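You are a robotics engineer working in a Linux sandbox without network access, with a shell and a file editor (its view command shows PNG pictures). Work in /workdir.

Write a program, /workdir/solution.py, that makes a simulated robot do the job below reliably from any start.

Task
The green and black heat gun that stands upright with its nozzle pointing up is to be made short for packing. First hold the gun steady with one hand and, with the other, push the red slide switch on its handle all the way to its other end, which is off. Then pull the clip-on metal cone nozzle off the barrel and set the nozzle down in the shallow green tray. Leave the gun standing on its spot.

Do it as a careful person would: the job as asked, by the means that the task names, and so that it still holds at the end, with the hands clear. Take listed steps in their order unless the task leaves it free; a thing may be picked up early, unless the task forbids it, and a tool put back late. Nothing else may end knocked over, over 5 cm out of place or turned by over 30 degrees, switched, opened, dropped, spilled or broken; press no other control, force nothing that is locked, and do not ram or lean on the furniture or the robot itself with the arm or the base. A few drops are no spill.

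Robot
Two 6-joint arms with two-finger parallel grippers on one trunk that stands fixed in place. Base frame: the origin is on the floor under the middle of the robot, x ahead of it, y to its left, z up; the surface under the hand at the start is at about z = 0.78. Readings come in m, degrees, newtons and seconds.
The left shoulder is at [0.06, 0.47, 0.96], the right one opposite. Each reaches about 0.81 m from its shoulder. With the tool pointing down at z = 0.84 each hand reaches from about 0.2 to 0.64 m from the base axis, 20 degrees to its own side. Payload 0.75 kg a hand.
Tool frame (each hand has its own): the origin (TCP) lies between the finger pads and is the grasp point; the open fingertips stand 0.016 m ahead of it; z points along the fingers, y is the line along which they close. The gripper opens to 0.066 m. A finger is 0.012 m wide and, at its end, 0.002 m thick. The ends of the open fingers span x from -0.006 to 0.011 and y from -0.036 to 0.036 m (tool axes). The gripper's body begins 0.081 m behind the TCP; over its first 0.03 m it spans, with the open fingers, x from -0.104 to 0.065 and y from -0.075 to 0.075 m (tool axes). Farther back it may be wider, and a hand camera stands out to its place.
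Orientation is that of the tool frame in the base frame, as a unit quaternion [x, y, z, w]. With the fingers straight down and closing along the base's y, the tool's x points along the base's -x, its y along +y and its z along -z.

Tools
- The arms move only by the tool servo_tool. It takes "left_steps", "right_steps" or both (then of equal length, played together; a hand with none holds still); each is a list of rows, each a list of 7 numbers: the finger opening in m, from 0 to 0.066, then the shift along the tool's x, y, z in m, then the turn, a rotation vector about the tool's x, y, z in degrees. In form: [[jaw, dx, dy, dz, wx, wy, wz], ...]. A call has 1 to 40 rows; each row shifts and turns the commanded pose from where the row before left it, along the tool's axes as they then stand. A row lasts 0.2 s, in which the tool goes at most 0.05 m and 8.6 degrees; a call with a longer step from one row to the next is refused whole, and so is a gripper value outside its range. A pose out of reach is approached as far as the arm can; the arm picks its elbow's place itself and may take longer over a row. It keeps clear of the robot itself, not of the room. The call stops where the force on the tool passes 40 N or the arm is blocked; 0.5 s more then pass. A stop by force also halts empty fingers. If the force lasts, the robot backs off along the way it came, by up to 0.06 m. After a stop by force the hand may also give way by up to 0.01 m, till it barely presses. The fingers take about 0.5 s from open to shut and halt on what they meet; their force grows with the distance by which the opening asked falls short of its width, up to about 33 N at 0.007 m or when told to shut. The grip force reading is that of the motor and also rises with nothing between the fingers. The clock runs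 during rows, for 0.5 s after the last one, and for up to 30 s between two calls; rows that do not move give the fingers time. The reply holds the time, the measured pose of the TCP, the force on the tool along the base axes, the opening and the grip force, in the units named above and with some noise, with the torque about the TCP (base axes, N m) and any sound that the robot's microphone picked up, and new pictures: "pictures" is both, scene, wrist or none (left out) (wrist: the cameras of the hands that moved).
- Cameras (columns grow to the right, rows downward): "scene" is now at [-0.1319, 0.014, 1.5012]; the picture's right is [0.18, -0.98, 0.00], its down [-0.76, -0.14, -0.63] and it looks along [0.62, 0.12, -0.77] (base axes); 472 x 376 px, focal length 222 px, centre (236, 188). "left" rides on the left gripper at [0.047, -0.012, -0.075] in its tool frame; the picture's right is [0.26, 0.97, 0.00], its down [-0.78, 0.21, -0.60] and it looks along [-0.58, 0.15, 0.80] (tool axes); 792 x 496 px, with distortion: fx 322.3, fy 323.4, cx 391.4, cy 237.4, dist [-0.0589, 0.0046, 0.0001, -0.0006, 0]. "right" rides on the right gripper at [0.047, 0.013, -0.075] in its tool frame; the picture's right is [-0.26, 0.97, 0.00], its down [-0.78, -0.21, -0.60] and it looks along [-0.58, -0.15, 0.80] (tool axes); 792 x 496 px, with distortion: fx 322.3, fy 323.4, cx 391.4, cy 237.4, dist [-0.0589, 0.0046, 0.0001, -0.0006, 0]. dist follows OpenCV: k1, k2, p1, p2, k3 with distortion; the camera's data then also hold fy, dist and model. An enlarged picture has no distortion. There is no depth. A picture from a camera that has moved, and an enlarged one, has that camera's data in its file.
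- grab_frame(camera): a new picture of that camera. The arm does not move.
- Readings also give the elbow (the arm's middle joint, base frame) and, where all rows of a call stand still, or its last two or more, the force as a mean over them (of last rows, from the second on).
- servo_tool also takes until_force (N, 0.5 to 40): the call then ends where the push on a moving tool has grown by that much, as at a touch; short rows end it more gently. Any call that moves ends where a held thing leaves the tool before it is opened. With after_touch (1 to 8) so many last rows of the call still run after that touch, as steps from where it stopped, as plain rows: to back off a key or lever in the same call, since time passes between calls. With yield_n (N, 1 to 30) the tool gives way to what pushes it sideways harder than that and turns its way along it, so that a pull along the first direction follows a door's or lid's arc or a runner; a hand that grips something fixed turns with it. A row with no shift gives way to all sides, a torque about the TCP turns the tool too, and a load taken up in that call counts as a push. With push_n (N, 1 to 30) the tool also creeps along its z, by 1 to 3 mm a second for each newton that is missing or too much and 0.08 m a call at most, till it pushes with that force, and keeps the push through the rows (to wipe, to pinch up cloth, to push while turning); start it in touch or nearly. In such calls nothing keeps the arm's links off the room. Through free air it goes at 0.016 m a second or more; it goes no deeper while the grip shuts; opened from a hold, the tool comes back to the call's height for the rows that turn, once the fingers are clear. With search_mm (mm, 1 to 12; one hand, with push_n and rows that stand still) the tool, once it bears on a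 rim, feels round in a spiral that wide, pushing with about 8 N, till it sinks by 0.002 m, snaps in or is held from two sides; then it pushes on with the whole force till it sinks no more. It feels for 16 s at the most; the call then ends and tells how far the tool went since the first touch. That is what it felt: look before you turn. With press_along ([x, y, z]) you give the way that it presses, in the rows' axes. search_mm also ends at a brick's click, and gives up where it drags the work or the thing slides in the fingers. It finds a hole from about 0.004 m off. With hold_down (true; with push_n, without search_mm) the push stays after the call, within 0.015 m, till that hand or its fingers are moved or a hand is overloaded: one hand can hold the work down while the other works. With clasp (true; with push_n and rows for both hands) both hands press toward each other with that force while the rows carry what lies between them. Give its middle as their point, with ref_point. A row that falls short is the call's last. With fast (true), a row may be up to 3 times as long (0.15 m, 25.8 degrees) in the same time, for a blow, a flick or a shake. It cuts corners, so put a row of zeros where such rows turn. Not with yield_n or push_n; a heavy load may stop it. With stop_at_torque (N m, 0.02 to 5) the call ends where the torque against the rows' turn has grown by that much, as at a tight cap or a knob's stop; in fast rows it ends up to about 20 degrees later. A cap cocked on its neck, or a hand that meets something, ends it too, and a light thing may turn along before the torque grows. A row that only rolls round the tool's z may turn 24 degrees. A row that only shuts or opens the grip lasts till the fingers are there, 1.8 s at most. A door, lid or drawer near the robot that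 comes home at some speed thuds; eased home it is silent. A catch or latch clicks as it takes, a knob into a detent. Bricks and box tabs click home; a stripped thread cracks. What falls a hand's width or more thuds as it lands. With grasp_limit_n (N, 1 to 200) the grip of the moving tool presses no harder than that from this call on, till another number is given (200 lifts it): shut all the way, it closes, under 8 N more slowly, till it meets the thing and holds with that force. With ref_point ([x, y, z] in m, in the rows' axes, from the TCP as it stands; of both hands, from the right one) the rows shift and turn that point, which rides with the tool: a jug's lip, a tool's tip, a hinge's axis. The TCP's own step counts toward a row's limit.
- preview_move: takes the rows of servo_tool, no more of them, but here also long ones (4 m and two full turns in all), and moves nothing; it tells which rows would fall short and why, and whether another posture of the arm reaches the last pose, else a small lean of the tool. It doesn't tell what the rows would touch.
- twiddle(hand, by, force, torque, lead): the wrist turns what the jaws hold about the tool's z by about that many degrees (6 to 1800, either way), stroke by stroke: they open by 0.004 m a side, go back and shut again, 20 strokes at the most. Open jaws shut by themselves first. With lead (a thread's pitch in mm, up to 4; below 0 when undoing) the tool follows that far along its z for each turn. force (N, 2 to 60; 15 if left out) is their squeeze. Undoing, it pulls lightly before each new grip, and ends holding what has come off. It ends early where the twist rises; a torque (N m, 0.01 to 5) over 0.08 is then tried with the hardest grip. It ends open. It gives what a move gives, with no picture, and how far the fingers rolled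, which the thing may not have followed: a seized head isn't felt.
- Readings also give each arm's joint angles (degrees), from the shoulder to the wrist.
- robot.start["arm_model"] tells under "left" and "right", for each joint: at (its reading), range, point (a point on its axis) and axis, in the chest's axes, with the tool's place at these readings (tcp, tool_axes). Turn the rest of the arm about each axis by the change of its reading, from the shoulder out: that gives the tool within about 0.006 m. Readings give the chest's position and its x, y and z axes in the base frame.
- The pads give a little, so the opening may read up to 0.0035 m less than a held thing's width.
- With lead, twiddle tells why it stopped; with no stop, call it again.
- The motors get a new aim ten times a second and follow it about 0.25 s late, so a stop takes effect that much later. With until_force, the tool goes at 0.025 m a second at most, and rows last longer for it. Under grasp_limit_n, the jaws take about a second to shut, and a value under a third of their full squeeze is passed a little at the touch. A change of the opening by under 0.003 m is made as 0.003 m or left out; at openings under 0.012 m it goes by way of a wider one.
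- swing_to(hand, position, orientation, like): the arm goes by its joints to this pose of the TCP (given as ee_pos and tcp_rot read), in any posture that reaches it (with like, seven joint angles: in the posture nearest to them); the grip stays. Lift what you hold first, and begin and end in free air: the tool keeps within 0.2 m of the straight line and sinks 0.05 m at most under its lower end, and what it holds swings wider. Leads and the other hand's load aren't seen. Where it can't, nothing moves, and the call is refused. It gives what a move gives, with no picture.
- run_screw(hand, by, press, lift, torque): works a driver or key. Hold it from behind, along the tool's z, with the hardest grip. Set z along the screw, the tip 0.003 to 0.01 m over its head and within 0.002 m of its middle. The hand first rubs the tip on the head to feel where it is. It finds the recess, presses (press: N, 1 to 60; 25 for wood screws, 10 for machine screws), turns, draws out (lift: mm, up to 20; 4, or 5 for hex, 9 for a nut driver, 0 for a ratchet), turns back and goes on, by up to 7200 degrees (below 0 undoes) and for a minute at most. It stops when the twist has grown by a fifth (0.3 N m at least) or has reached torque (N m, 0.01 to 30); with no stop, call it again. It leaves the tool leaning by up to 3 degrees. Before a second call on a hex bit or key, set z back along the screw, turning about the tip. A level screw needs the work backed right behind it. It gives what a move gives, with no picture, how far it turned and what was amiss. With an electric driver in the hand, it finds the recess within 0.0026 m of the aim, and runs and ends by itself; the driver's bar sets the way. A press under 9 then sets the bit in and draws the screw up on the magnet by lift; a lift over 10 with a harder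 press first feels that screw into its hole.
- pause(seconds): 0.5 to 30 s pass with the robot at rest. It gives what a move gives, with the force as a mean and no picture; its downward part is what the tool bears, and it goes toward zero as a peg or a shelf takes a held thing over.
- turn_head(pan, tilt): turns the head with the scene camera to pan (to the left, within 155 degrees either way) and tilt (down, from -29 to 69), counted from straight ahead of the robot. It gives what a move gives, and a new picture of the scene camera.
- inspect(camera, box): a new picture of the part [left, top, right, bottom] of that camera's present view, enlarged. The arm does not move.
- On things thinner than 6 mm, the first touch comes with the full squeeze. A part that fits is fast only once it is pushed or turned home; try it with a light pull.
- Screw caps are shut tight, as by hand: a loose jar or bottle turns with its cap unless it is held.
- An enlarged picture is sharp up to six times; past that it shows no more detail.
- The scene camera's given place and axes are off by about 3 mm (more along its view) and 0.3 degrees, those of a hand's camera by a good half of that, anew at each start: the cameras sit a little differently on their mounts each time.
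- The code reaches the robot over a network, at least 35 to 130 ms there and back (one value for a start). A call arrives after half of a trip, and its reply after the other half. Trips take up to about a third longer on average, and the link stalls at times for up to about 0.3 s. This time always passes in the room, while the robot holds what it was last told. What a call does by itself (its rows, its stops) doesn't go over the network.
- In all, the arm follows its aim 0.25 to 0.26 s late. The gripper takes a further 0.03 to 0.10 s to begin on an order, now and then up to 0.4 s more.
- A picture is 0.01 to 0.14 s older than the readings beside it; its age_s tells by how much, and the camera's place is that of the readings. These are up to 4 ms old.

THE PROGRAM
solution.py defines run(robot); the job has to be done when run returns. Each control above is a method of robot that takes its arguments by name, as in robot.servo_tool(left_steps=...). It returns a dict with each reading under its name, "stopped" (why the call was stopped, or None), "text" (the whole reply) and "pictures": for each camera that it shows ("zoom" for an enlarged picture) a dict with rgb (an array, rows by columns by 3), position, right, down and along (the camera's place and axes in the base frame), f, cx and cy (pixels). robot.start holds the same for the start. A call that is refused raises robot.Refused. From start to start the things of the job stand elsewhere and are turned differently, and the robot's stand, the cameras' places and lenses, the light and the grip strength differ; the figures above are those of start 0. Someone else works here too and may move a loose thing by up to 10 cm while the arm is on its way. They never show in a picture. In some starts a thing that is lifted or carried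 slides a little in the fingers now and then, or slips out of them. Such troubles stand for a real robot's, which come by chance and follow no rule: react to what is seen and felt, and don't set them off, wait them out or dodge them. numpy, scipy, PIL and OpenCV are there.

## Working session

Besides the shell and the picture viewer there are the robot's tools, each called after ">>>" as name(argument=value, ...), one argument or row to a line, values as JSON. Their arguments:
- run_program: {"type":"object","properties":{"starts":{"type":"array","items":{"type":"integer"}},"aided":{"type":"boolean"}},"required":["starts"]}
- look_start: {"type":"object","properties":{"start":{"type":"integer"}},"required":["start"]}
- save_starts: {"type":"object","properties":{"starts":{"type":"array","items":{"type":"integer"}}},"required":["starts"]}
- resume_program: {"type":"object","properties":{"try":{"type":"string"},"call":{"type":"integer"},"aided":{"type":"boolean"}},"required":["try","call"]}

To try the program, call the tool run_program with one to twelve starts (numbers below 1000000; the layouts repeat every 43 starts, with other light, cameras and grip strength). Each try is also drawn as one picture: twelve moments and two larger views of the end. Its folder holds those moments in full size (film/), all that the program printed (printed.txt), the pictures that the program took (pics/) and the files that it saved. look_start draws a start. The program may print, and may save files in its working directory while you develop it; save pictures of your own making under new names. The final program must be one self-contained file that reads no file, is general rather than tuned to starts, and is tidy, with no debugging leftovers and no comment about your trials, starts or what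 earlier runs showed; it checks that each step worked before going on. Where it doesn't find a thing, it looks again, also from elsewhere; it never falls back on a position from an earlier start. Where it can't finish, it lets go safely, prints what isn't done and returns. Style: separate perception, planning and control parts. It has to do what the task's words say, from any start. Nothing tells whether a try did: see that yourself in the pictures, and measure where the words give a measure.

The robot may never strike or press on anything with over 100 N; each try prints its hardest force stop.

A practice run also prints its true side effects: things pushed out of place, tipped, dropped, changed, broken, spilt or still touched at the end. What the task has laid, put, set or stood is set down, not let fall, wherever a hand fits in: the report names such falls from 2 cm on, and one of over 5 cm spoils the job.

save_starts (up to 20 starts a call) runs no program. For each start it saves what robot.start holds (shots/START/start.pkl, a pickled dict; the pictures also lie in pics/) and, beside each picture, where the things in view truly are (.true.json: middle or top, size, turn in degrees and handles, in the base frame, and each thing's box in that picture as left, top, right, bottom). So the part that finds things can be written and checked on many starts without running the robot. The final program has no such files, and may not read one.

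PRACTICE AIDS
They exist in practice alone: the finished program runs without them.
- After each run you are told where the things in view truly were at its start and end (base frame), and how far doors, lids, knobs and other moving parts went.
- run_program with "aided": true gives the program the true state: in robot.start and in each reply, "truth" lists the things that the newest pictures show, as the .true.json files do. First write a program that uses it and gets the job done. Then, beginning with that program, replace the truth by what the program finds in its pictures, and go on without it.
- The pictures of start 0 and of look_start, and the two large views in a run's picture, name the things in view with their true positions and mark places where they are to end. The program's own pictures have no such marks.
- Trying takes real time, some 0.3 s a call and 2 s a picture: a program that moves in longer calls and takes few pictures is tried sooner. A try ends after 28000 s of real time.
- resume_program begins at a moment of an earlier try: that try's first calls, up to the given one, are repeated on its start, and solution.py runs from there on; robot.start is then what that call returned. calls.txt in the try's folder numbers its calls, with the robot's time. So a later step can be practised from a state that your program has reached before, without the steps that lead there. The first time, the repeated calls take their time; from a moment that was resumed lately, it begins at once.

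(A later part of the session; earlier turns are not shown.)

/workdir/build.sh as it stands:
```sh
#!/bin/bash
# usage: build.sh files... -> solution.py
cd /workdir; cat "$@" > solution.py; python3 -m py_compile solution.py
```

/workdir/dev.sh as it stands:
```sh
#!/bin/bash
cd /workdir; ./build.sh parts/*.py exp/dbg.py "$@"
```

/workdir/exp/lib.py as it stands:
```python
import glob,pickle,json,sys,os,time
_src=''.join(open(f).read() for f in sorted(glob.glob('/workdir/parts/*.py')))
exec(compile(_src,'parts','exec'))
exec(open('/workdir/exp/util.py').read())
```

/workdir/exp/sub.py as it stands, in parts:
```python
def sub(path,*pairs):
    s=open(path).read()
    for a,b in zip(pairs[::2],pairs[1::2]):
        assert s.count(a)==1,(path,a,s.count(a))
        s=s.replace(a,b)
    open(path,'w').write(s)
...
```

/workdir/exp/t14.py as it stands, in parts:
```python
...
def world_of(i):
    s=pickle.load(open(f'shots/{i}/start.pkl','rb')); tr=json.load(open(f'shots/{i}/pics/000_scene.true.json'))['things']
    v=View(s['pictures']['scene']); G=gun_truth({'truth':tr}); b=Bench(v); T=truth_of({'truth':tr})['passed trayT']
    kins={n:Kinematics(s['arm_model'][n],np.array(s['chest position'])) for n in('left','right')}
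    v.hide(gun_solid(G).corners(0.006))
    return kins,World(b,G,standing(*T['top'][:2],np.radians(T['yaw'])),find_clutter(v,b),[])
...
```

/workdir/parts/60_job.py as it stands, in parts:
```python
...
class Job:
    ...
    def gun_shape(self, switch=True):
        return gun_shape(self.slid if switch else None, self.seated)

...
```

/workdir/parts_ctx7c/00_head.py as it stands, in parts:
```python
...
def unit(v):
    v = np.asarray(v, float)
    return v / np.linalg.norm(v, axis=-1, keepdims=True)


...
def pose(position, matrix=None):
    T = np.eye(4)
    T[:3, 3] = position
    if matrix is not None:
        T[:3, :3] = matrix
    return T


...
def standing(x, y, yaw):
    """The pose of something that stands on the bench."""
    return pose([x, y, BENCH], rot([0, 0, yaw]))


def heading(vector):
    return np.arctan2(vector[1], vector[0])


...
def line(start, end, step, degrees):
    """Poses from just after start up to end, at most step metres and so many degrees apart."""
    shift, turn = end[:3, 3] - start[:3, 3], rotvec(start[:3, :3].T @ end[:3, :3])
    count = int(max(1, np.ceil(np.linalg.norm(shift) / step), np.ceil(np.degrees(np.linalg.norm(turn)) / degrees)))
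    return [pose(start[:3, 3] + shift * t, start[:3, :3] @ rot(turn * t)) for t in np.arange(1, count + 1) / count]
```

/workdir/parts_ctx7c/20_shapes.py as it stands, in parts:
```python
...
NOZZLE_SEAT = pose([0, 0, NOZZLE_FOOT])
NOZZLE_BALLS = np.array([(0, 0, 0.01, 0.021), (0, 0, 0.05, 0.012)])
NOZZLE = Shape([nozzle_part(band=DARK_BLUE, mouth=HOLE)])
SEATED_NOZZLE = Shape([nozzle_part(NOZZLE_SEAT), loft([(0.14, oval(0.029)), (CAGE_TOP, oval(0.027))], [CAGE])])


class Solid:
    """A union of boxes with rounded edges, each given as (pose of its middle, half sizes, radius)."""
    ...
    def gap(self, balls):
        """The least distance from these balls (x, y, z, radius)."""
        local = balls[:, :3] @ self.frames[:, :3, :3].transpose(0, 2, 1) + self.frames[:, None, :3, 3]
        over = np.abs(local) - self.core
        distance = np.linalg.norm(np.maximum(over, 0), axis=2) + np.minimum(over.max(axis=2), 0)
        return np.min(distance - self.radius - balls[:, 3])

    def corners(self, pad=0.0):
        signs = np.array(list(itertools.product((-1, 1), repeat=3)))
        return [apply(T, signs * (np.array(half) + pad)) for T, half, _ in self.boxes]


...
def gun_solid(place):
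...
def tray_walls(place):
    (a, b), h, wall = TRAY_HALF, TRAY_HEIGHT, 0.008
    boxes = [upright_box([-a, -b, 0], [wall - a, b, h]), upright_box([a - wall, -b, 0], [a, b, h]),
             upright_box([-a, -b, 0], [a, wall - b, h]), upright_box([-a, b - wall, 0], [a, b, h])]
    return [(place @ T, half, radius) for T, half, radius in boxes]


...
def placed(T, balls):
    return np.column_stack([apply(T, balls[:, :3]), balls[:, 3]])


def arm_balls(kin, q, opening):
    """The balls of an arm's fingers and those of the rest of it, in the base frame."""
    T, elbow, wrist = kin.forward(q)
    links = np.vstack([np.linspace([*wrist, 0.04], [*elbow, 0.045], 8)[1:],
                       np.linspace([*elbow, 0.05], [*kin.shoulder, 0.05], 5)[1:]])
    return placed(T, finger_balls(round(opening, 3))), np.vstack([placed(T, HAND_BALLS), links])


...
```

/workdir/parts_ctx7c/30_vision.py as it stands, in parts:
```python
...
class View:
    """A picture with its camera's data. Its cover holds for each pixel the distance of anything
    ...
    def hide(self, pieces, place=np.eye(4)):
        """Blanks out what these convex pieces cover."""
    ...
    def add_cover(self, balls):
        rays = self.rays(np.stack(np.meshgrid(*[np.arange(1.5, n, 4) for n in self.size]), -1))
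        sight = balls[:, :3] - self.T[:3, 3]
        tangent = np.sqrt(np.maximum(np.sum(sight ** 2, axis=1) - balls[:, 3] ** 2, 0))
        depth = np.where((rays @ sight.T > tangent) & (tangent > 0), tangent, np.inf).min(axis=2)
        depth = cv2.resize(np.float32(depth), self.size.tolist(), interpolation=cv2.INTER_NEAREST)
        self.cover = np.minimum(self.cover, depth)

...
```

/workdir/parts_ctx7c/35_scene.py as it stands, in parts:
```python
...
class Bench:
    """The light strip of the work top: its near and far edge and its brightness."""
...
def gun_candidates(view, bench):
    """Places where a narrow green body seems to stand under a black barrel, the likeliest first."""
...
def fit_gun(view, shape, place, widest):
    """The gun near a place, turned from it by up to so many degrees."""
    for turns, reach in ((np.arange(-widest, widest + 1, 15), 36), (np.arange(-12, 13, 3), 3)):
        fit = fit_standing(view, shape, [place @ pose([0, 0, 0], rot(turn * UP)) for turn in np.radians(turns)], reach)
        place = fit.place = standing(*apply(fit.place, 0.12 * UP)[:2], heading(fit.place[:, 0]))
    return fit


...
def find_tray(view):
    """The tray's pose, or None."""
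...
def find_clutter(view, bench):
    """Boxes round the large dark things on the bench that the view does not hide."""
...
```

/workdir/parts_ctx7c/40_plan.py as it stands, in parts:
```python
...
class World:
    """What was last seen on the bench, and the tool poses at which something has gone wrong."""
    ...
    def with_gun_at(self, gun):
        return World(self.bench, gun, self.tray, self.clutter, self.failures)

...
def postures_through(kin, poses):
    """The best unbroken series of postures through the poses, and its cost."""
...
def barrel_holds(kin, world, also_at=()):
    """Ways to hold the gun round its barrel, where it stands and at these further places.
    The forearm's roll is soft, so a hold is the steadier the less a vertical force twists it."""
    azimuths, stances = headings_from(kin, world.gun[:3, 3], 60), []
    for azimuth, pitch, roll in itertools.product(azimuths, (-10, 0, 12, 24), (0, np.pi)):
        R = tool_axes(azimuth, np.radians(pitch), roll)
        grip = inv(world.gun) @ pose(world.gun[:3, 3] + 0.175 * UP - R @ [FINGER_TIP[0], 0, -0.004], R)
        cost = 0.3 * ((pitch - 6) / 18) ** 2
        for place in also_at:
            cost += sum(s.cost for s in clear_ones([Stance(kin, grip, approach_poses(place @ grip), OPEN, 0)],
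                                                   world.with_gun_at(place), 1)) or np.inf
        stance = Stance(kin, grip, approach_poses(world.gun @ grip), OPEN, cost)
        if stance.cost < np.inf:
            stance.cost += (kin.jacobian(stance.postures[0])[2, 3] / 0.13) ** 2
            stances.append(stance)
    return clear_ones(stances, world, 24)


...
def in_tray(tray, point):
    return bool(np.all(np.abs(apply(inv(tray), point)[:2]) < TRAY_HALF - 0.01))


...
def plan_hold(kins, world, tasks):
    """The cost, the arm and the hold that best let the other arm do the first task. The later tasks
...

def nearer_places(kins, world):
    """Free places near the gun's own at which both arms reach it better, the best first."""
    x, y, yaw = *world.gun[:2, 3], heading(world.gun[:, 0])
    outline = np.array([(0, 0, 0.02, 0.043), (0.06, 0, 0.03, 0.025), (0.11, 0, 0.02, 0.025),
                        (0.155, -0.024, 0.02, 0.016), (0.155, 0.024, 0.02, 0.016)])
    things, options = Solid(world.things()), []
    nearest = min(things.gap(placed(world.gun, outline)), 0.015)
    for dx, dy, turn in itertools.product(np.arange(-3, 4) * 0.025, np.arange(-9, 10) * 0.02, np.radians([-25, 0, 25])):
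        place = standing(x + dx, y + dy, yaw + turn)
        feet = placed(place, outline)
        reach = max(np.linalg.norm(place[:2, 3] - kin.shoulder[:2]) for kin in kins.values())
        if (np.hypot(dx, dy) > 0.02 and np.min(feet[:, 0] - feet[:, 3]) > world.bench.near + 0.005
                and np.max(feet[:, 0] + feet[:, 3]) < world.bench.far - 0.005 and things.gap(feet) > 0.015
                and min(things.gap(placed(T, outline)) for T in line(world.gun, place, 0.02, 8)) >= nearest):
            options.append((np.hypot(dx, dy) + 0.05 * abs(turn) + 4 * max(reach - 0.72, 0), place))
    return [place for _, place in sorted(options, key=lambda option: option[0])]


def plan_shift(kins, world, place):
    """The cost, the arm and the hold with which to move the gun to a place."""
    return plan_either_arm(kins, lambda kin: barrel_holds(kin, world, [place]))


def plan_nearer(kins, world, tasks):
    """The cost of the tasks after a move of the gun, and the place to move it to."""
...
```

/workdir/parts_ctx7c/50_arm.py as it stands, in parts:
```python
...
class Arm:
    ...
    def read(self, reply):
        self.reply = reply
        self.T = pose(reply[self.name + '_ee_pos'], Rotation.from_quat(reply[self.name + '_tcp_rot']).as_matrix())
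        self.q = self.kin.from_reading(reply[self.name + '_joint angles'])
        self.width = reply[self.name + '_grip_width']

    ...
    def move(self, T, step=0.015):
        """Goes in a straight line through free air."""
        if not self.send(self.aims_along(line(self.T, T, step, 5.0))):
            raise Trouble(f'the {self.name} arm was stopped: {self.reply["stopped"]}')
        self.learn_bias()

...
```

```bash
cd /workdir && cat runs/060_start37/pics/003_scene.json; sed -n 1,60p parts/30_vision.py; grep -l "def load_pic\|def pic(" exp/*.py | head
```

```text
{"position": [-0.1321, -0.0052, 1.4993], "right": [-0.0685, -0.9977, 0.0], "down": [-0.7869, 0.054, -0.6147], "along": [0.6132, -0.0421, -0.7888], "f": 228.8, "cx": 236.0, "cy": 188.0, "age_s": 0.034}

# ----------------------------------------------------------------------------------------------
# Perception
# ----------------------------------------------------------------------------------------------

class View:
    """A picture with its camera's data. Its cover holds for each pixel the distance of anything
    known to be in the way."""

    def __init__(self, picture):
        self.rgb = cv2.GaussianBlur(np.float32(picture['rgb']), (0, 0), 0.7)
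        self.size = np.array(self.rgb.shape[1::-1])
        self.focal = np.array([picture['f'], picture.get('fy', picture['f'])])
        self.centre = np.array([picture['cx'], picture['cy']]) - 0.5
        self.dist = np.array(picture.get('dist', np.zeros(5)), float)
        axes = np.column_stack([picture['right'], picture['down'], picture['along']])
        self.T = pose(picture['position'], Rotation.from_matrix(axes).as_matrix())
        self.cover = np.full(self.rgb.shape[:2], np.inf, np.float32)

    def project(self, points):
        """Pixels of points in the camera's frame."""
        xy = points[..., :2] / np.maximum(points[..., 2:], 1e-3)
        r2 = np.minimum(np.sum(xy * xy, axis=-1, keepdims=True), 4.0)
        return self.focal * xy * (1 + r2 * (self.dist[0] + r2 * self.dist[1])) + self.centre

    def pixels(self, points):
        """Pixels of points in the base frame."""
        return self.project(apply(inv(self.T), points))

    def rays(self, pixels):
        """Directions in the base frame that these pixels look along."""
        seen = xy = (np.asarray(pixels, float) - self.centre) / self.focal
        for _ in range(6):
            r2 = np.sum(xy * xy, axis=-1, keepdims=True)
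            xy = seen / (1 + r2 * (self.dist[0] + r2 * self.dist[1]))
        return unit(np.concatenate([xy, np.ones_like(xy[..., :1])], axis=-1)) @ self.T[:3, :3].T

    def point_at(self, pixel, height):
        """The point at this height that a pixel shows."""
        ray = self.rays(pixel)
        return self.T[:3, 3] + ray * (height - self.T[2, 3]) / ray[2]

    def contains(self, pixels, margin=0):
        return np.all((pixels >= margin) & (pixels <= self.size - 1 - margin), axis=-1)

    def sample(self, image, pixels):
        """Values of an image of this view's size at the nearest pixels."""
        at = np.clip(np.round(pixels).astype(int), 0, self.size - 1)
        return image[at[..., 1], at[..., 0]]

    def hide(self, pieces, place=np.eye(4)):
        """Blanks out what these convex pieces cover."""
        for piece in pieces:
            points = apply(inv(self.T) @ place, piece)
            points = points[points[:, 2] > 0.005]
            if len(points) > 2:
                hull = cv2.convexHull(np.clip(self.project(points), -4000, 4000).astype(np.int32))
                cv2.fillConvexPoly(self.cover, hull, 0)
```

```bash
cd /workdir && cat > exp/t61.py <<'EOF'
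import sys
exec(open('exp/t14.py').read().split("if __name__")[0])
def load(p):
    d=json.load(open(p+'.json')); d['rgb']=np.array(Image.open(p+'.png').convert('RGB')); return d
kins,w0=world_of(37)
def run_world(n):
    v=View(load('runs/060_start37/pics/%03d_scene'%n))
    for k in kins.values(): v.add_cover(np.vstack(arm_balls(k,PARK,OPEN))+[0,0,0,0.012])
    b=Bench(v); z=View(load('runs/060_start37/pics/%03d_zoom'%(n+1)))
    for k in kins.values(): z.add_cover(np.vstack(arm_balls(k,PARK,OPEN))+[0,0,0,0.012])
    g=fit_gun(z,gun_shape(0.0,True),pose(gun_candidates(v,b)[0]),180).place
    v.hide(gun_solid(g).corners(0.006)); t=find_tray(v)
    return World(b,g,t,find_clutter(v,b),[])
if __name__=='__main__':
  for n in (3,5):
    w=run_world(n); b,g,t=w.bench,w.gun,w.tray
    print(b.near,b.far,g[:2,3],np.degrees(heading(g[:,0])),t[:2,3],np.degrees(heading(t[:,0])),[(c[0][:3,3],c[1]) for c in w.clutter])
    places=nearer_places(kins,w); print(len(places))
    tried=[]
    for place in places:
        if all(np.abs(place - other).max() > 0.035 for other in tried):
            tried.append(place); t0=time.time()
            c=plan_hold(kins,w.with_gun_at(place),[switch_pushes,nozzle_pulls]); s=plan_shift(kins,w,place)
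            print(np.round(place[:2,3],3),np.degrees(heading(place[:,0])).round(),'reach %.3f'%max(np.linalg.norm(place[:2, 3] - kin.shoulder[:2]) for kin in kins.values()),'hold %.1f'%c[0],c[1],'shift %.1f'%s[0],s[1],'%.1fs'%(time.time()-t0),flush=True)
            if len(tried)==5: break
EOF
python3 exp/t61.py
```

```text
0.21500000000000005 0.5800000000000001 [ 0.4893 -0.2958] -177.61413641093168 [ 0.435 -0.05 ] 15.999999999999996 [(array([ 0.42  , -0.7825,  0.8425]), array([0.15  , 0.2225, 0.0625]))]
182
[ 0.414 -0.216] -178.0 reach 0.772 hold inf right shift 0.1 right 1.9s
[ 0.414 -0.216] -153.0 reach 0.772 hold inf right shift 0.0 right 1.1s
[ 0.464 -0.196] -153.0 reach 0.779 hold inf right shift 0.1 right 1.1s
[ 0.464 -0.216] -178.0 reach 0.796 hold inf right shift 0.0 right 1.0s
[ 0.414 -0.236] 157.0 reach 0.790 hold inf right shift 0.1 right 1.1s
0.21500000000000005 0.5800000000000001 [ 0.4894 -0.2958] -177.54935980975202 [ 0.435 -0.05 ] 15.999999999999996 [(array([ 0.42  , -0.7825,  0.8425]), array([0.15  , 0.2225, 0.0625]))]
182
[ 0.414 -0.216] -178.0 reach 0.772 hold inf right shift 0.1 right 1.2s
[ 0.414 -0.216] -153.0 reach 0.772 hold inf right shift 0.0 right 1.1s
[ 0.464 -0.196] -153.0 reach 0.779 hold inf right shift 0.1 right 1.2s
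[ 0.464 -0.216] -178.0 reach 0.796 hold inf right shift 0.0 right 1.1s
[ 0.414 -0.236] 157.0 reach 0.790 hold inf right shift 0.1 right 1.1s
```

```bash
cd /workdir && cat exp/sub.py && cp -r parts parts_ctx8a && cat > /tmp/e1.py <<'EOF'
exec(open('exp/sub.py').read())
p='parts/40_plan.py'
s=open(p).read()
a=s.index('def nearer_places'); b=s.index('def plan_shift')
s=s[:a]+'''def nearer_places(kins, world):
    """Places to which the gun can be carried low over the bench. Those come first at which
    both arms reach it well after a short move."""
    here, yaw, things = world.gun[:2, 3], heading(world.gun[:, 0]), Solid(world.things())
    nearest = min(things.gap(placed(world.gun, GUN_FEET)), 0.015)

    def effort(move):
        reach = max(np.linalg.norm(here + move[:2] - kin.shoulder[:2]) for kin in kins.values())
        return np.hypot(*move[:2]) + 0.05 * abs(move[2]) + 4 * max(reach - 0.72, 0)

    def free(place, gap):
        feet = placed(place, GUN_FEET)
        return (things.gap(feet) >= gap and np.min(feet[:, 0] - feet[:, 3]) > world.bench.near + gap - 0.01
                and np.max(feet[:, 0] + feet[:, 3]) < world.bench.far - gap + 0.01)

    steps = np.arange(-20, 21) * 0.01
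    for dx, dy, turn in sorted(itertools.product(steps, steps, np.radians(np.arange(-75, 76, 25))), key=effort):
        place = standing(*here + [dx, dy], yaw + turn)
        if np.hypot(dx, dy) > 0.02 and free(place, 0.015) and all(
                things.gap(placed(T, GUN_FEET)) >= nearest for T in line(world.gun, place, 0.02, 8)):
            yield place


'''+s[b:]
s=s.replace('''    def free(place, gap):
        feet = placed(place, GUN_FEET)
        return (things.gap(feet) >= gap and np.min(feet[:, 0] - feet[:, 3]) > world.bench.near + gap - 0.01
                and np.max(feet[:, 0] + feet[:, 3]) < world.bench.far - gap + 0.01)
''','''    def free(feet):
        return (things.gap(feet) > 0.015 and np.min(feet[:, 0] - feet[:, 3]) > world.bench.near + 0.005
                and np.max(feet[:, 0] + feet[:, 3]) < world.bench.far - 0.005)
''').replace("free(place, 0.015) and all(","free(placed(place, GUN_FEET)) and all(")
s=s.replace('''        for place in also_at:
            cost += sum(''','''        for place in also_at:
            cost += postures_through(kin, [T @ grip for T in line(world.gun, place, 0.035, 10)])[0]
            cost += sum(''')
open(p,'w').write(s)
p='parts/20_shapes.py'
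s=open(p).read()
s=s.replace('''NOZZLE_BALLS = np.array([(0, 0, 0.01, 0.021), (0, 0, 0.05, 0.012)])
''','''NOZZLE_BALLS = np.array([(0, 0, 0.01, 0.021), (0, 0, 0.05, 0.012)])
GUN_FEET = np.array([(0, 0, 0.02, 0.043), (0.06, 0, 0.03, 0.025), (0.11, 0, 0.02, 0.025),
                     (0.155, -0.024, 0.02, 0.016), (0.155, 0.024, 0.02, 0.016)])
''')
open(p,'w').write(s)
EOF
python3 /tmp/e1.py; sed -i 's/places=nearer_places(kins,w); print(len(places))/places=nearer_places(kins,w)/; s/len(tried)==5/len(tried)==12/' exp/t61.py; sed -i 's/for n in (3,5)/for n in (3,)/' exp/t61.py; python3 exp/t61.py; ls shots | sort -n | tr '\n' ' '
```

```text
def sub(path,*pairs):
    s=open(path).read()
    for a,b in zip(pairs[::2],pairs[1::2]):
        assert s.count(a)==1,(path,a,s.count(a))
        s=s.replace(a,b)
    open(path,'w').write(s)
def between(path,a,b,new):
    s=open(path).read(); i=s.index(a); j=s.index(b,i+1) if b else len(s)
    open(path,'w').write(s[:i]+new+s[j:])
0.21500000000000005 0.5800000000000001 [ 0.4893 -0.2958] -177.61413641093168 [ 0.435 -0.05 ] 15.999999999999996 [(array([ 0.42  , -0.7825,  0.8425]), array([0.15  , 0.2225, 0.0625]))]
[ 0.419 -0.206] -178.0 reach 0.765 hold 4.1 left shift 0.1 right 2.1s
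[ 0.299 -0.216] -103.0 reach 0.726 hold 1.0 left shift 0.2 right 1.1s
[ 0.389 -0.216] -153.0 reach 0.761 hold 3.1 left shift 0.0 right 1.1s
[ 0.379 -0.216] -128.0 reach 0.756 hold 3.0 left shift 0.1 right 1.1s
[ 0.429 -0.206] -153.0 reach 0.770 hold inf right shift 0.0 right 1.1s
[ 0.419 -0.206] -128.0 reach 0.765 hold 4.1 left shift 0.1 right 1.1s
[ 0.379 -0.216] -103.0 reach 0.756 hold 3.0 left shift 0.2 right 1.1s
[ 0.339 -0.226] -103.0 reach 0.750 hold 2.4 left shift 0.2 right 1.1s
[ 0.459 -0.206] -178.0 reach 0.785 hold inf right shift 0.0 right 1.2s
[ 0.419 -0.206] -103.0 reach 0.765 hold 4.2 left shift 0.2 right 1.0s
[ 0.309 -0.236] 107.0 reach 0.749 hold 5.5 right shift 0.7 right 1.4s
[ 0.469 -0.196] -153.0 reach 0.782 hold inf right shift 0.1 right 1.1s
0 1 2 3 4 5 6 7 8 9 10 11 12 13 14 15 16 17 18 19 20 21 22 23 24 25 26 27 28 29 30 31 32 33 34 35 36 37 38 39 40 41 42 80 123 
```

```bash
cd /workdir && cat > exp/t62.py <<'EOF'
import sys
exec(open('exp/t14.py').read().split("if __name__")[0])
seed=int(sys.argv[1]); rng=np.random.default_rng(seed); tasks=[switch_pushes,nozzle_pulls]
def ok(w):
    f=placed(w.gun,GUN_FEET); c=np.vstack(Solid(tray_walls(w.tray)).corners())
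    inside=in_tray(w.tray,w.gun[:3,3]) or in_tray(w.tray,f[3,:3])
    clear=not w.clutter or Solid(w.clutter).gap(np.c_[c,np.zeros(len(c))])>0
    return clear and not inside and Solid(w.things()).gap(f)>0.005 and (f[:,0]-f[:,3]).min()>w.bench.near-0.01 and (f[:,0]+f[:,3]).max()<w.bench.far+0.01 and c[:,0].min()>w.bench.near-0.02 and c[:,0].max()<w.bench.far+0.02
for rep_ in range(int(sys.argv[2])):
  for i in range(43):
    kins,w0=world_of(i)
    for _ in range(200):
        d=rng.uniform(0.04,0.1)*unit([*rng.normal(size=2),0]); what='gun' if rng.uniform()<0.7 else 'tray'; tn=rot(rng.uniform(-0.3,0.3)*UP)
        g,t=w0.gun,w0.tray
        if what=='gun': g=pose(g[:3,3]+d,tn@g[:3,:3])
        else: t=pose(t[:3,3]+d,tn@t[:3,:3])
        w=World(w0.bench,g,t,w0.clutter,[])
        if ok(w): break
    t0=time.time(); c=plan_hold(kins,w,tasks)[0]; out='%d %s gun %s %.0f tray %s %.0f direct %.1f'%(i,what,np.round(g[:2,3],3),np.degrees(heading(g[:,0])),np.round(t[:2,3],3),np.degrees(heading(t[:,0])),c)
    if c>10:
        c2,p=plan_nearer(kins,w,tasks); out+=' nearer %.1f'%c2
        if p is not None: out+=' move %s turn %.0f back %.1f'%(np.round((p-g)[:2,3],2),np.degrees(heading((inv(g)@p)[:,0])),plan_shift(kins,w.with_gun_at(p),g)[0])
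        c=min(c,c2)
    print('FAIL' if c==np.inf else 'HIGH' if c>10 else 'ok',out,'%.0fs'%(time.time()-t0),flush=True)
EOF
(OMP_NUM_THREADS=1 nohup python3 exp/t62.py 1 4 > /tmp/mc1.txt 2>&1 &) ; ./dev.sh; cat rep.py | head -40
```

```text
import sys,re,glob,numpy as np
for pat in sys.argv[1:]:
  for d in sorted(glob.glob(f'runs/{pat}*')):
    L=open(d+'/log.txt').read().split('\n'); out=[]; f=0; lastpress=''
    for l in L:
        t=l.split()[0] if l.strip() else ''
        if ' force ' in l and '!' not in l and 'TROUBLE' not in l: f=l.split()[-1]
        if 'shift_gun call' in l: out.append('SHIFT')
        if 'pick_nozzle call' in l: out.append('PICK')
        if 'TROUBLE' in l: out.append(f'[{t} '+l.split('TROUBLE ')[1].split(' g[')[0][:50]+']')
        m=re.search(r'! \d+ \w+ (.*)',l)
        if m:
            if not m[1].startswith('None'): out.append(f'<{t} STOP {m[1][:90]}>')
            elif 'click' in l: out.append(f'c{f}')
            elif 'pop' in l: out.append('pop')
            else: out.append(f'<{t} {m[1][5:]}>')
        if 'pushed' in l: out.append('p%.0f/F%s'%(1000*float(l.split()[-1]),f)); f=0
        m=re.search(r'press \w+ \[ *0\. +0\. +(\d+)\.\]',l)
        if m and out and out[-1]=='pop': out[-1]='pop'+m[1]
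        m=re.search(r'approach (\w)\w+ ([\d.]+)',l)
        if m: out.append(m[1].upper()+m[2])
        m=re.search(r'held ov \d+ (\S+) \d+ tilt (\d+)',l)
        if m: out.append('t'+m[2]+('/'+l.split(' t')[-1] if ' n[' in l else '')+('' if float(m[1])>.4 else '?'))
        if 'touched' in l: out.append('T' if 'True' in l else 'NOTOUCH')
        if 'DROP' in l or 'RESULT' in l: out.append(('\n   DROP ' if 'DROP' in l else '=> '+l.split('RESULT')[1].split(' g[')[0]+' ')+'n['+l.split(' n[')[-1])
        if 'on gun' in l: out.append('ongun:'+max(re.findall(r"'(.*?)'",l),default=''))
        if 'end cpu' in l: out.append('end'+t)
    print(d[5:],' '.join(out))
```

>>> run_program(
  starts=[80,123,166],
  aided=true,
)

```text
start 80: the program ran to its end; ended at 308 s after 292 calls; force stops 0; side effects: none; picture: runs/062_start80/film.png
truly, at the start (base frame, m): standing heat gun middle [0.422, -0.301, 0.906], turned -88.0 degrees; standing heat gun switch middle [0.411, -0.301, 0.868], slid to 0.016 (shut 0.0, open 0.016); clip-on cone nozzle middle [0.487, -0.298, 1.046], turned -88.0 degrees; passed tray top [0.432, -0.049, 0.784], turned 16.0 degrees
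truly, at the end (base frame, m): standing heat gun middle [0.42, -0.299, 0.906], turned -88.0 degrees; standing heat gun switch middle [0.424, -0.299, 0.874], slid to 0.0 (shut 0.0, open 0.016); clip-on cone nozzle middle [0.495, -0.051, 0.814], turned -31.0 degrees; passed tray top [0.432, -0.049, 0.784], turned 16.0 degrees
truly, parts that move: standing heat gun switch slides from 0 (shut) to 16 (open) mm: 16 at the start, -0 to 16 on the way, 0 at the end

start 123: the program ran to its end; ended at 250 s after 222 calls; force stops 0; side effects: none; picture: runs/062_start123/film.png
truly, at the start (base frame, m): standing heat gun middle [0.422, -0.301, 0.906], turned -88.0 degrees; standing heat gun switch middle [0.411, -0.301, 0.868], slid to 0.016 (shut 0.0, open 0.016); clip-on cone nozzle middle [0.487, -0.298, 1.046], turned -88.0 degrees; passed tray top [0.432, -0.049, 0.784], turned 16.0 degrees
truly, at the end (base frame, m): standing heat gun middle [0.416, -0.291, 0.906], turned -90.0 degrees; standing heat gun switch middle [0.42, -0.291, 0.874], slid to 0.0 (shut 0.0, open 0.016); clip-on cone nozzle middle [0.446, -0.076, 0.814], turned -15.0 degrees; passed tray top [0.431, -0.05, 0.784], turned 16.0 degrees
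truly, parts that move: standing heat gun switch slides from 0 (shut) to 16 (open) mm: 16 at the start, -0 to 16 on the way, 0 at the end

start 166: the program ran to its end; ended at 242 s after 228 calls; force stops 0; side effects: none; picture: runs/062_start166/film.png
truly, at the start (base frame, m): standing heat gun middle [0.422, -0.301, 0.906], turned -88.0 degrees; standing heat gun switch middle [0.411, -0.301, 0.868], slid to 0.016 (shut 0.0, open 0.016); clip-on cone nozzle middle [0.487, -0.298, 1.046], turned -88.0 degrees; passed tray top [0.432, -0.049, 0.784], turned 16.0 degrees
truly, at the end (base frame, m): standing heat gun middle [0.424, -0.302, 0.906], turned -89.0 degrees; standing heat gun switch middle [0.428, -0.302, 0.874], slid to 0.0 (shut 0.0, open 0.016); clip-on cone nozzle middle [0.441, -0.077, 0.814], turned -16.0 degrees; passed tray top [0.432, -0.049, 0.784], turned 16.0 degrees
truly, parts that move: standing heat gun switch slides from 0 (shut) to 16 (open) mm: 16 at the start, 0 to 16 on the way, 0 at the end
```

```bash
cd /workdir && python3 rep.py 062; cut -d' ' -f1 /tmp/mc1.txt | sort | uniq -c; grep -v '^ok' /tmp/mc1.txt; grep nearer /tmp/mc1.txt | grep '^ok' | cut -c1-170 | head -50
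```

```text
062_start123 ongun:0.56 SHIFT R0.2 T L0.6 R0.0 c0 c2 p16/F4 R0.1 pop14 t3/4 t14/14 T t11/9 SHIFT R0.3 T end249.5
062_start166 ongun:0.54 SHIFT R0.2 T L0.7 R0.0 c4 c4 p16/F6 R0.1 pop16 t2/2 t11/10 T t10/9 SHIFT R0.6 T end241.8
062_start80 ongun:0.58 SHIFT R0.2 T L0.7 R0.0 c2 c4 p16/F6 R0.1 pop16 t2/2 t8/6 T t2/0 SHIFT R0.3 T SHIFT R0.0 T end308.0
      2 FAIL
    170 ok
FAIL 37 tray gun [ 0.487 -0.298] -178 tray [ 0.426 -0.119] 16 direct inf nearer inf 17s
FAIL 31 tray gun [ 0.266 -0.305] -53 tray [ 0.361 -0.115] 76 direct inf nearer inf 14s
ok 5 gun gun [ 0.499 -0.162] 106 tray [0.437 0.3  ] 6 direct inf nearer 3.1 move [-0.03  0.04] turn -0 back 0.0 3s
ok 8 gun gun [ 0.382 -0.381] 104 tray [ 0.371 -0.007] 142 direct inf nearer 3.2 move [0.   0.18] turn 50 back 0.1 6s
ok 10 gun gun [ 0.502 -0.212] 156 tray [0.524 0.144] -100 direct inf nearer 2.8 move [-0.01  0.11] turn 0 back 0.0 3s
ok 12 tray gun [ 0.4  -0.29] 94 tray [0.391 0.226] -73 direct inf nearer 3.2 move [-0.03  0.11] turn -0 back 0.2 3s
ok 20 gun gun [ 0.411 -0.339] -150 tray [0.366 0.03 ] 120 direct inf nearer 0.7 move [-0.02  0.17] turn -0 back 0.1 4s
ok 22 gun gun [ 0.396 -0.227] 178 tray [0.445 0.141] -68 direct inf nearer 3.4 move [0.   0.06] turn 0 back 0.2 4s
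ok 31 gun gun [ 0.303 -0.33 ] -69 tray [ 0.408 -0.096] 92 direct inf nearer 0.8 move [-0.04  0.11] turn 0 back 0.9 3s
ok 37 gun gun [ 0.527 -0.326] -170 tray [ 0.432 -0.049] 16 direct inf nearer 3.4 move [-0.12  0.12] turn -0 back 0.1 3s
ok 39 gun gun [ 0.412 -0.269] -108 tray [0.399 0.066] 2 direct inf nearer 1.5 move [-0.04  0.09] turn -0 back 0.1 3s
ok 8 gun gun [ 0.314 -0.443] 113 tray [ 0.371 -0.007] 142 direct inf nearer 6.0 move [-0.05  0.19] turn -25 back 2.6 8s
ok 10 gun gun [ 0.477 -0.191] 169 tray [0.524 0.144] -100 direct inf nearer 3.2 move [0.02 0.09] turn -0 back 0.0 3s
ok 12 gun gun [ 0.311 -0.328] 102 tray [0.423 0.177] -83 direct inf nearer 3.4 move [-0.01  0.12] turn 0 back 1.1 3s
ok 20 gun gun [ 0.408 -0.321] -141 tray [0.366 0.03 ] 120 direct inf nearer 0.9 move [-0.04  0.14] turn 0 back 0.1 3s
ok 21 gun gun [ 0.416 -0.217] -37 tray [0.395 0.121] 164 direct inf nearer 2.3 move [-0.02  0.05] turn -0 back 0.0 2s
ok 22 gun gun [ 0.469 -0.192] -155 tray [0.445 0.141] -68 direct inf nearer 3.9 move [-0.03  0.05] turn 0 back 0.0 3s
ok 31 gun gun [ 0.286 -0.265] -59 tray [ 0.408 -0.096] 92 direct inf nearer 1.4 move [-0.02  0.03] turn 0 back 0.7 2s
ok 37 gun gun [ 0.448 -0.262] -170 tray [ 0.432 -0.049] 16 direct inf nearer 0.8 move [-0.16  0.05] turn 75 back 0.6 2s
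ok 39 gun gun [ 0.459 -0.301] -108 tray [0.399 0.066] 2 direct inf nearer 1.5 move [-0.07  0.13] turn 0 back 0.1 3s
ok 42 gun gun [ 0.552 -0.153] -125 tray [0.443 0.247] 86 direct inf nearer 4.8 move [-0.03  0.07] turn -25 back 0.8 6s
ok 6 gun gun [ 0.421 -0.217] 151 tray [0.386 0.171] 177 direct inf nearer 5.2 move [-0.03  0.05] turn -25 back 1.7 8s
ok 8 gun gun [ 0.322 -0.268] 101 tray [ 0.371 -0.007] 142 direct inf nearer 3.7 move [0.06 0.07] turn 50 back 0.2 6s
ok 12 gun gun [ 0.453 -0.312] 88 tray [0.423 0.177] -83 direct inf nearer 3.0 move [-0.07  0.14] turn 0 back 0.2 3s
ok 20 gun gun [ 0.352 -0.358] -136 tray [0.366 0.03 ] 120 direct inf nearer 1.1 move [0.01 0.18] turn -0 back 0.1 3s
ok 22 gun gun [ 0.407 -0.243] -166 tray [0.445 0.141] -68 direct inf nearer 4.0 move [-0.01  0.08] turn 0 back 0.2 5s
ok 31 gun gun [ 0.307 -0.284] -56 tray [ 0.408 -0.096] 92 direct inf nearer 2.0 move [-0.04  0.04] turn 0 back 0.8 2s
ok 39 gun gun [ 0.489 -0.338] -101 tray [0.399 0.066] 2 direct inf nearer 1.5 move [-0.08  0.18] turn -0 back 0.1 3s
ok 42 gun gun [ 0.504 -0.128] -125 tray [0.443 0.247] 86 direct 10.2 nearer 4.5 move [-0.02  0.02] turn -25 back 0.3 6s
ok 8 gun gun [ 0.329 -0.395] 119 tray [ 0.371 -0.007] 142 direct inf nearer 3.8 move [0.05 0.2 ] turn 25 back 0.7 6s
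ok 10 gun gun [ 0.525 -0.21 ] 159 tray [0.524 0.144] -100 direct inf nearer 2.9 move [-0.04  0.1 ] turn -0 back 0.0 3s
ok 12 gun gun [ 0.388 -0.243] 85 tray [0.423 0.177] -83 direct inf nearer 2.9 move [-0.03  0.06] turn 0 back 0.0 3s
ok 20 gun gun [ 0.462 -0.252] -140 tray [0.366 0.03 ] 120 direct inf nearer 0.7 move [-0.04  0.1 ] turn -0 back 0.1 3s
ok 36 tray gun [ 0.511 -0.179] 148 tray [0.34  0.178] -20 direct inf nearer 2.7 move [-0.04  0.06] turn -0 back 0.0 3s
ok 37 gun gun [ 0.522 -0.321] 166 tray [ 0.432 -0.049] 16 direct inf nearer 3.6 move [-0.1   0.12] turn 25 back 0.0 3s
ok 39 tray gun [ 0.478 -0.25 ] -100 tray [0.442 0.141] -12 direct inf nearer 5.1 move [-0.07  0.09] turn 0 back 0.1 6s
ok 42 gun gun [ 0.573 -0.132] -126 tray [0.443 0.247] 86 direct inf nearer 4.7 move [-0.04  0.06] turn -25 back 0.4 6s
```

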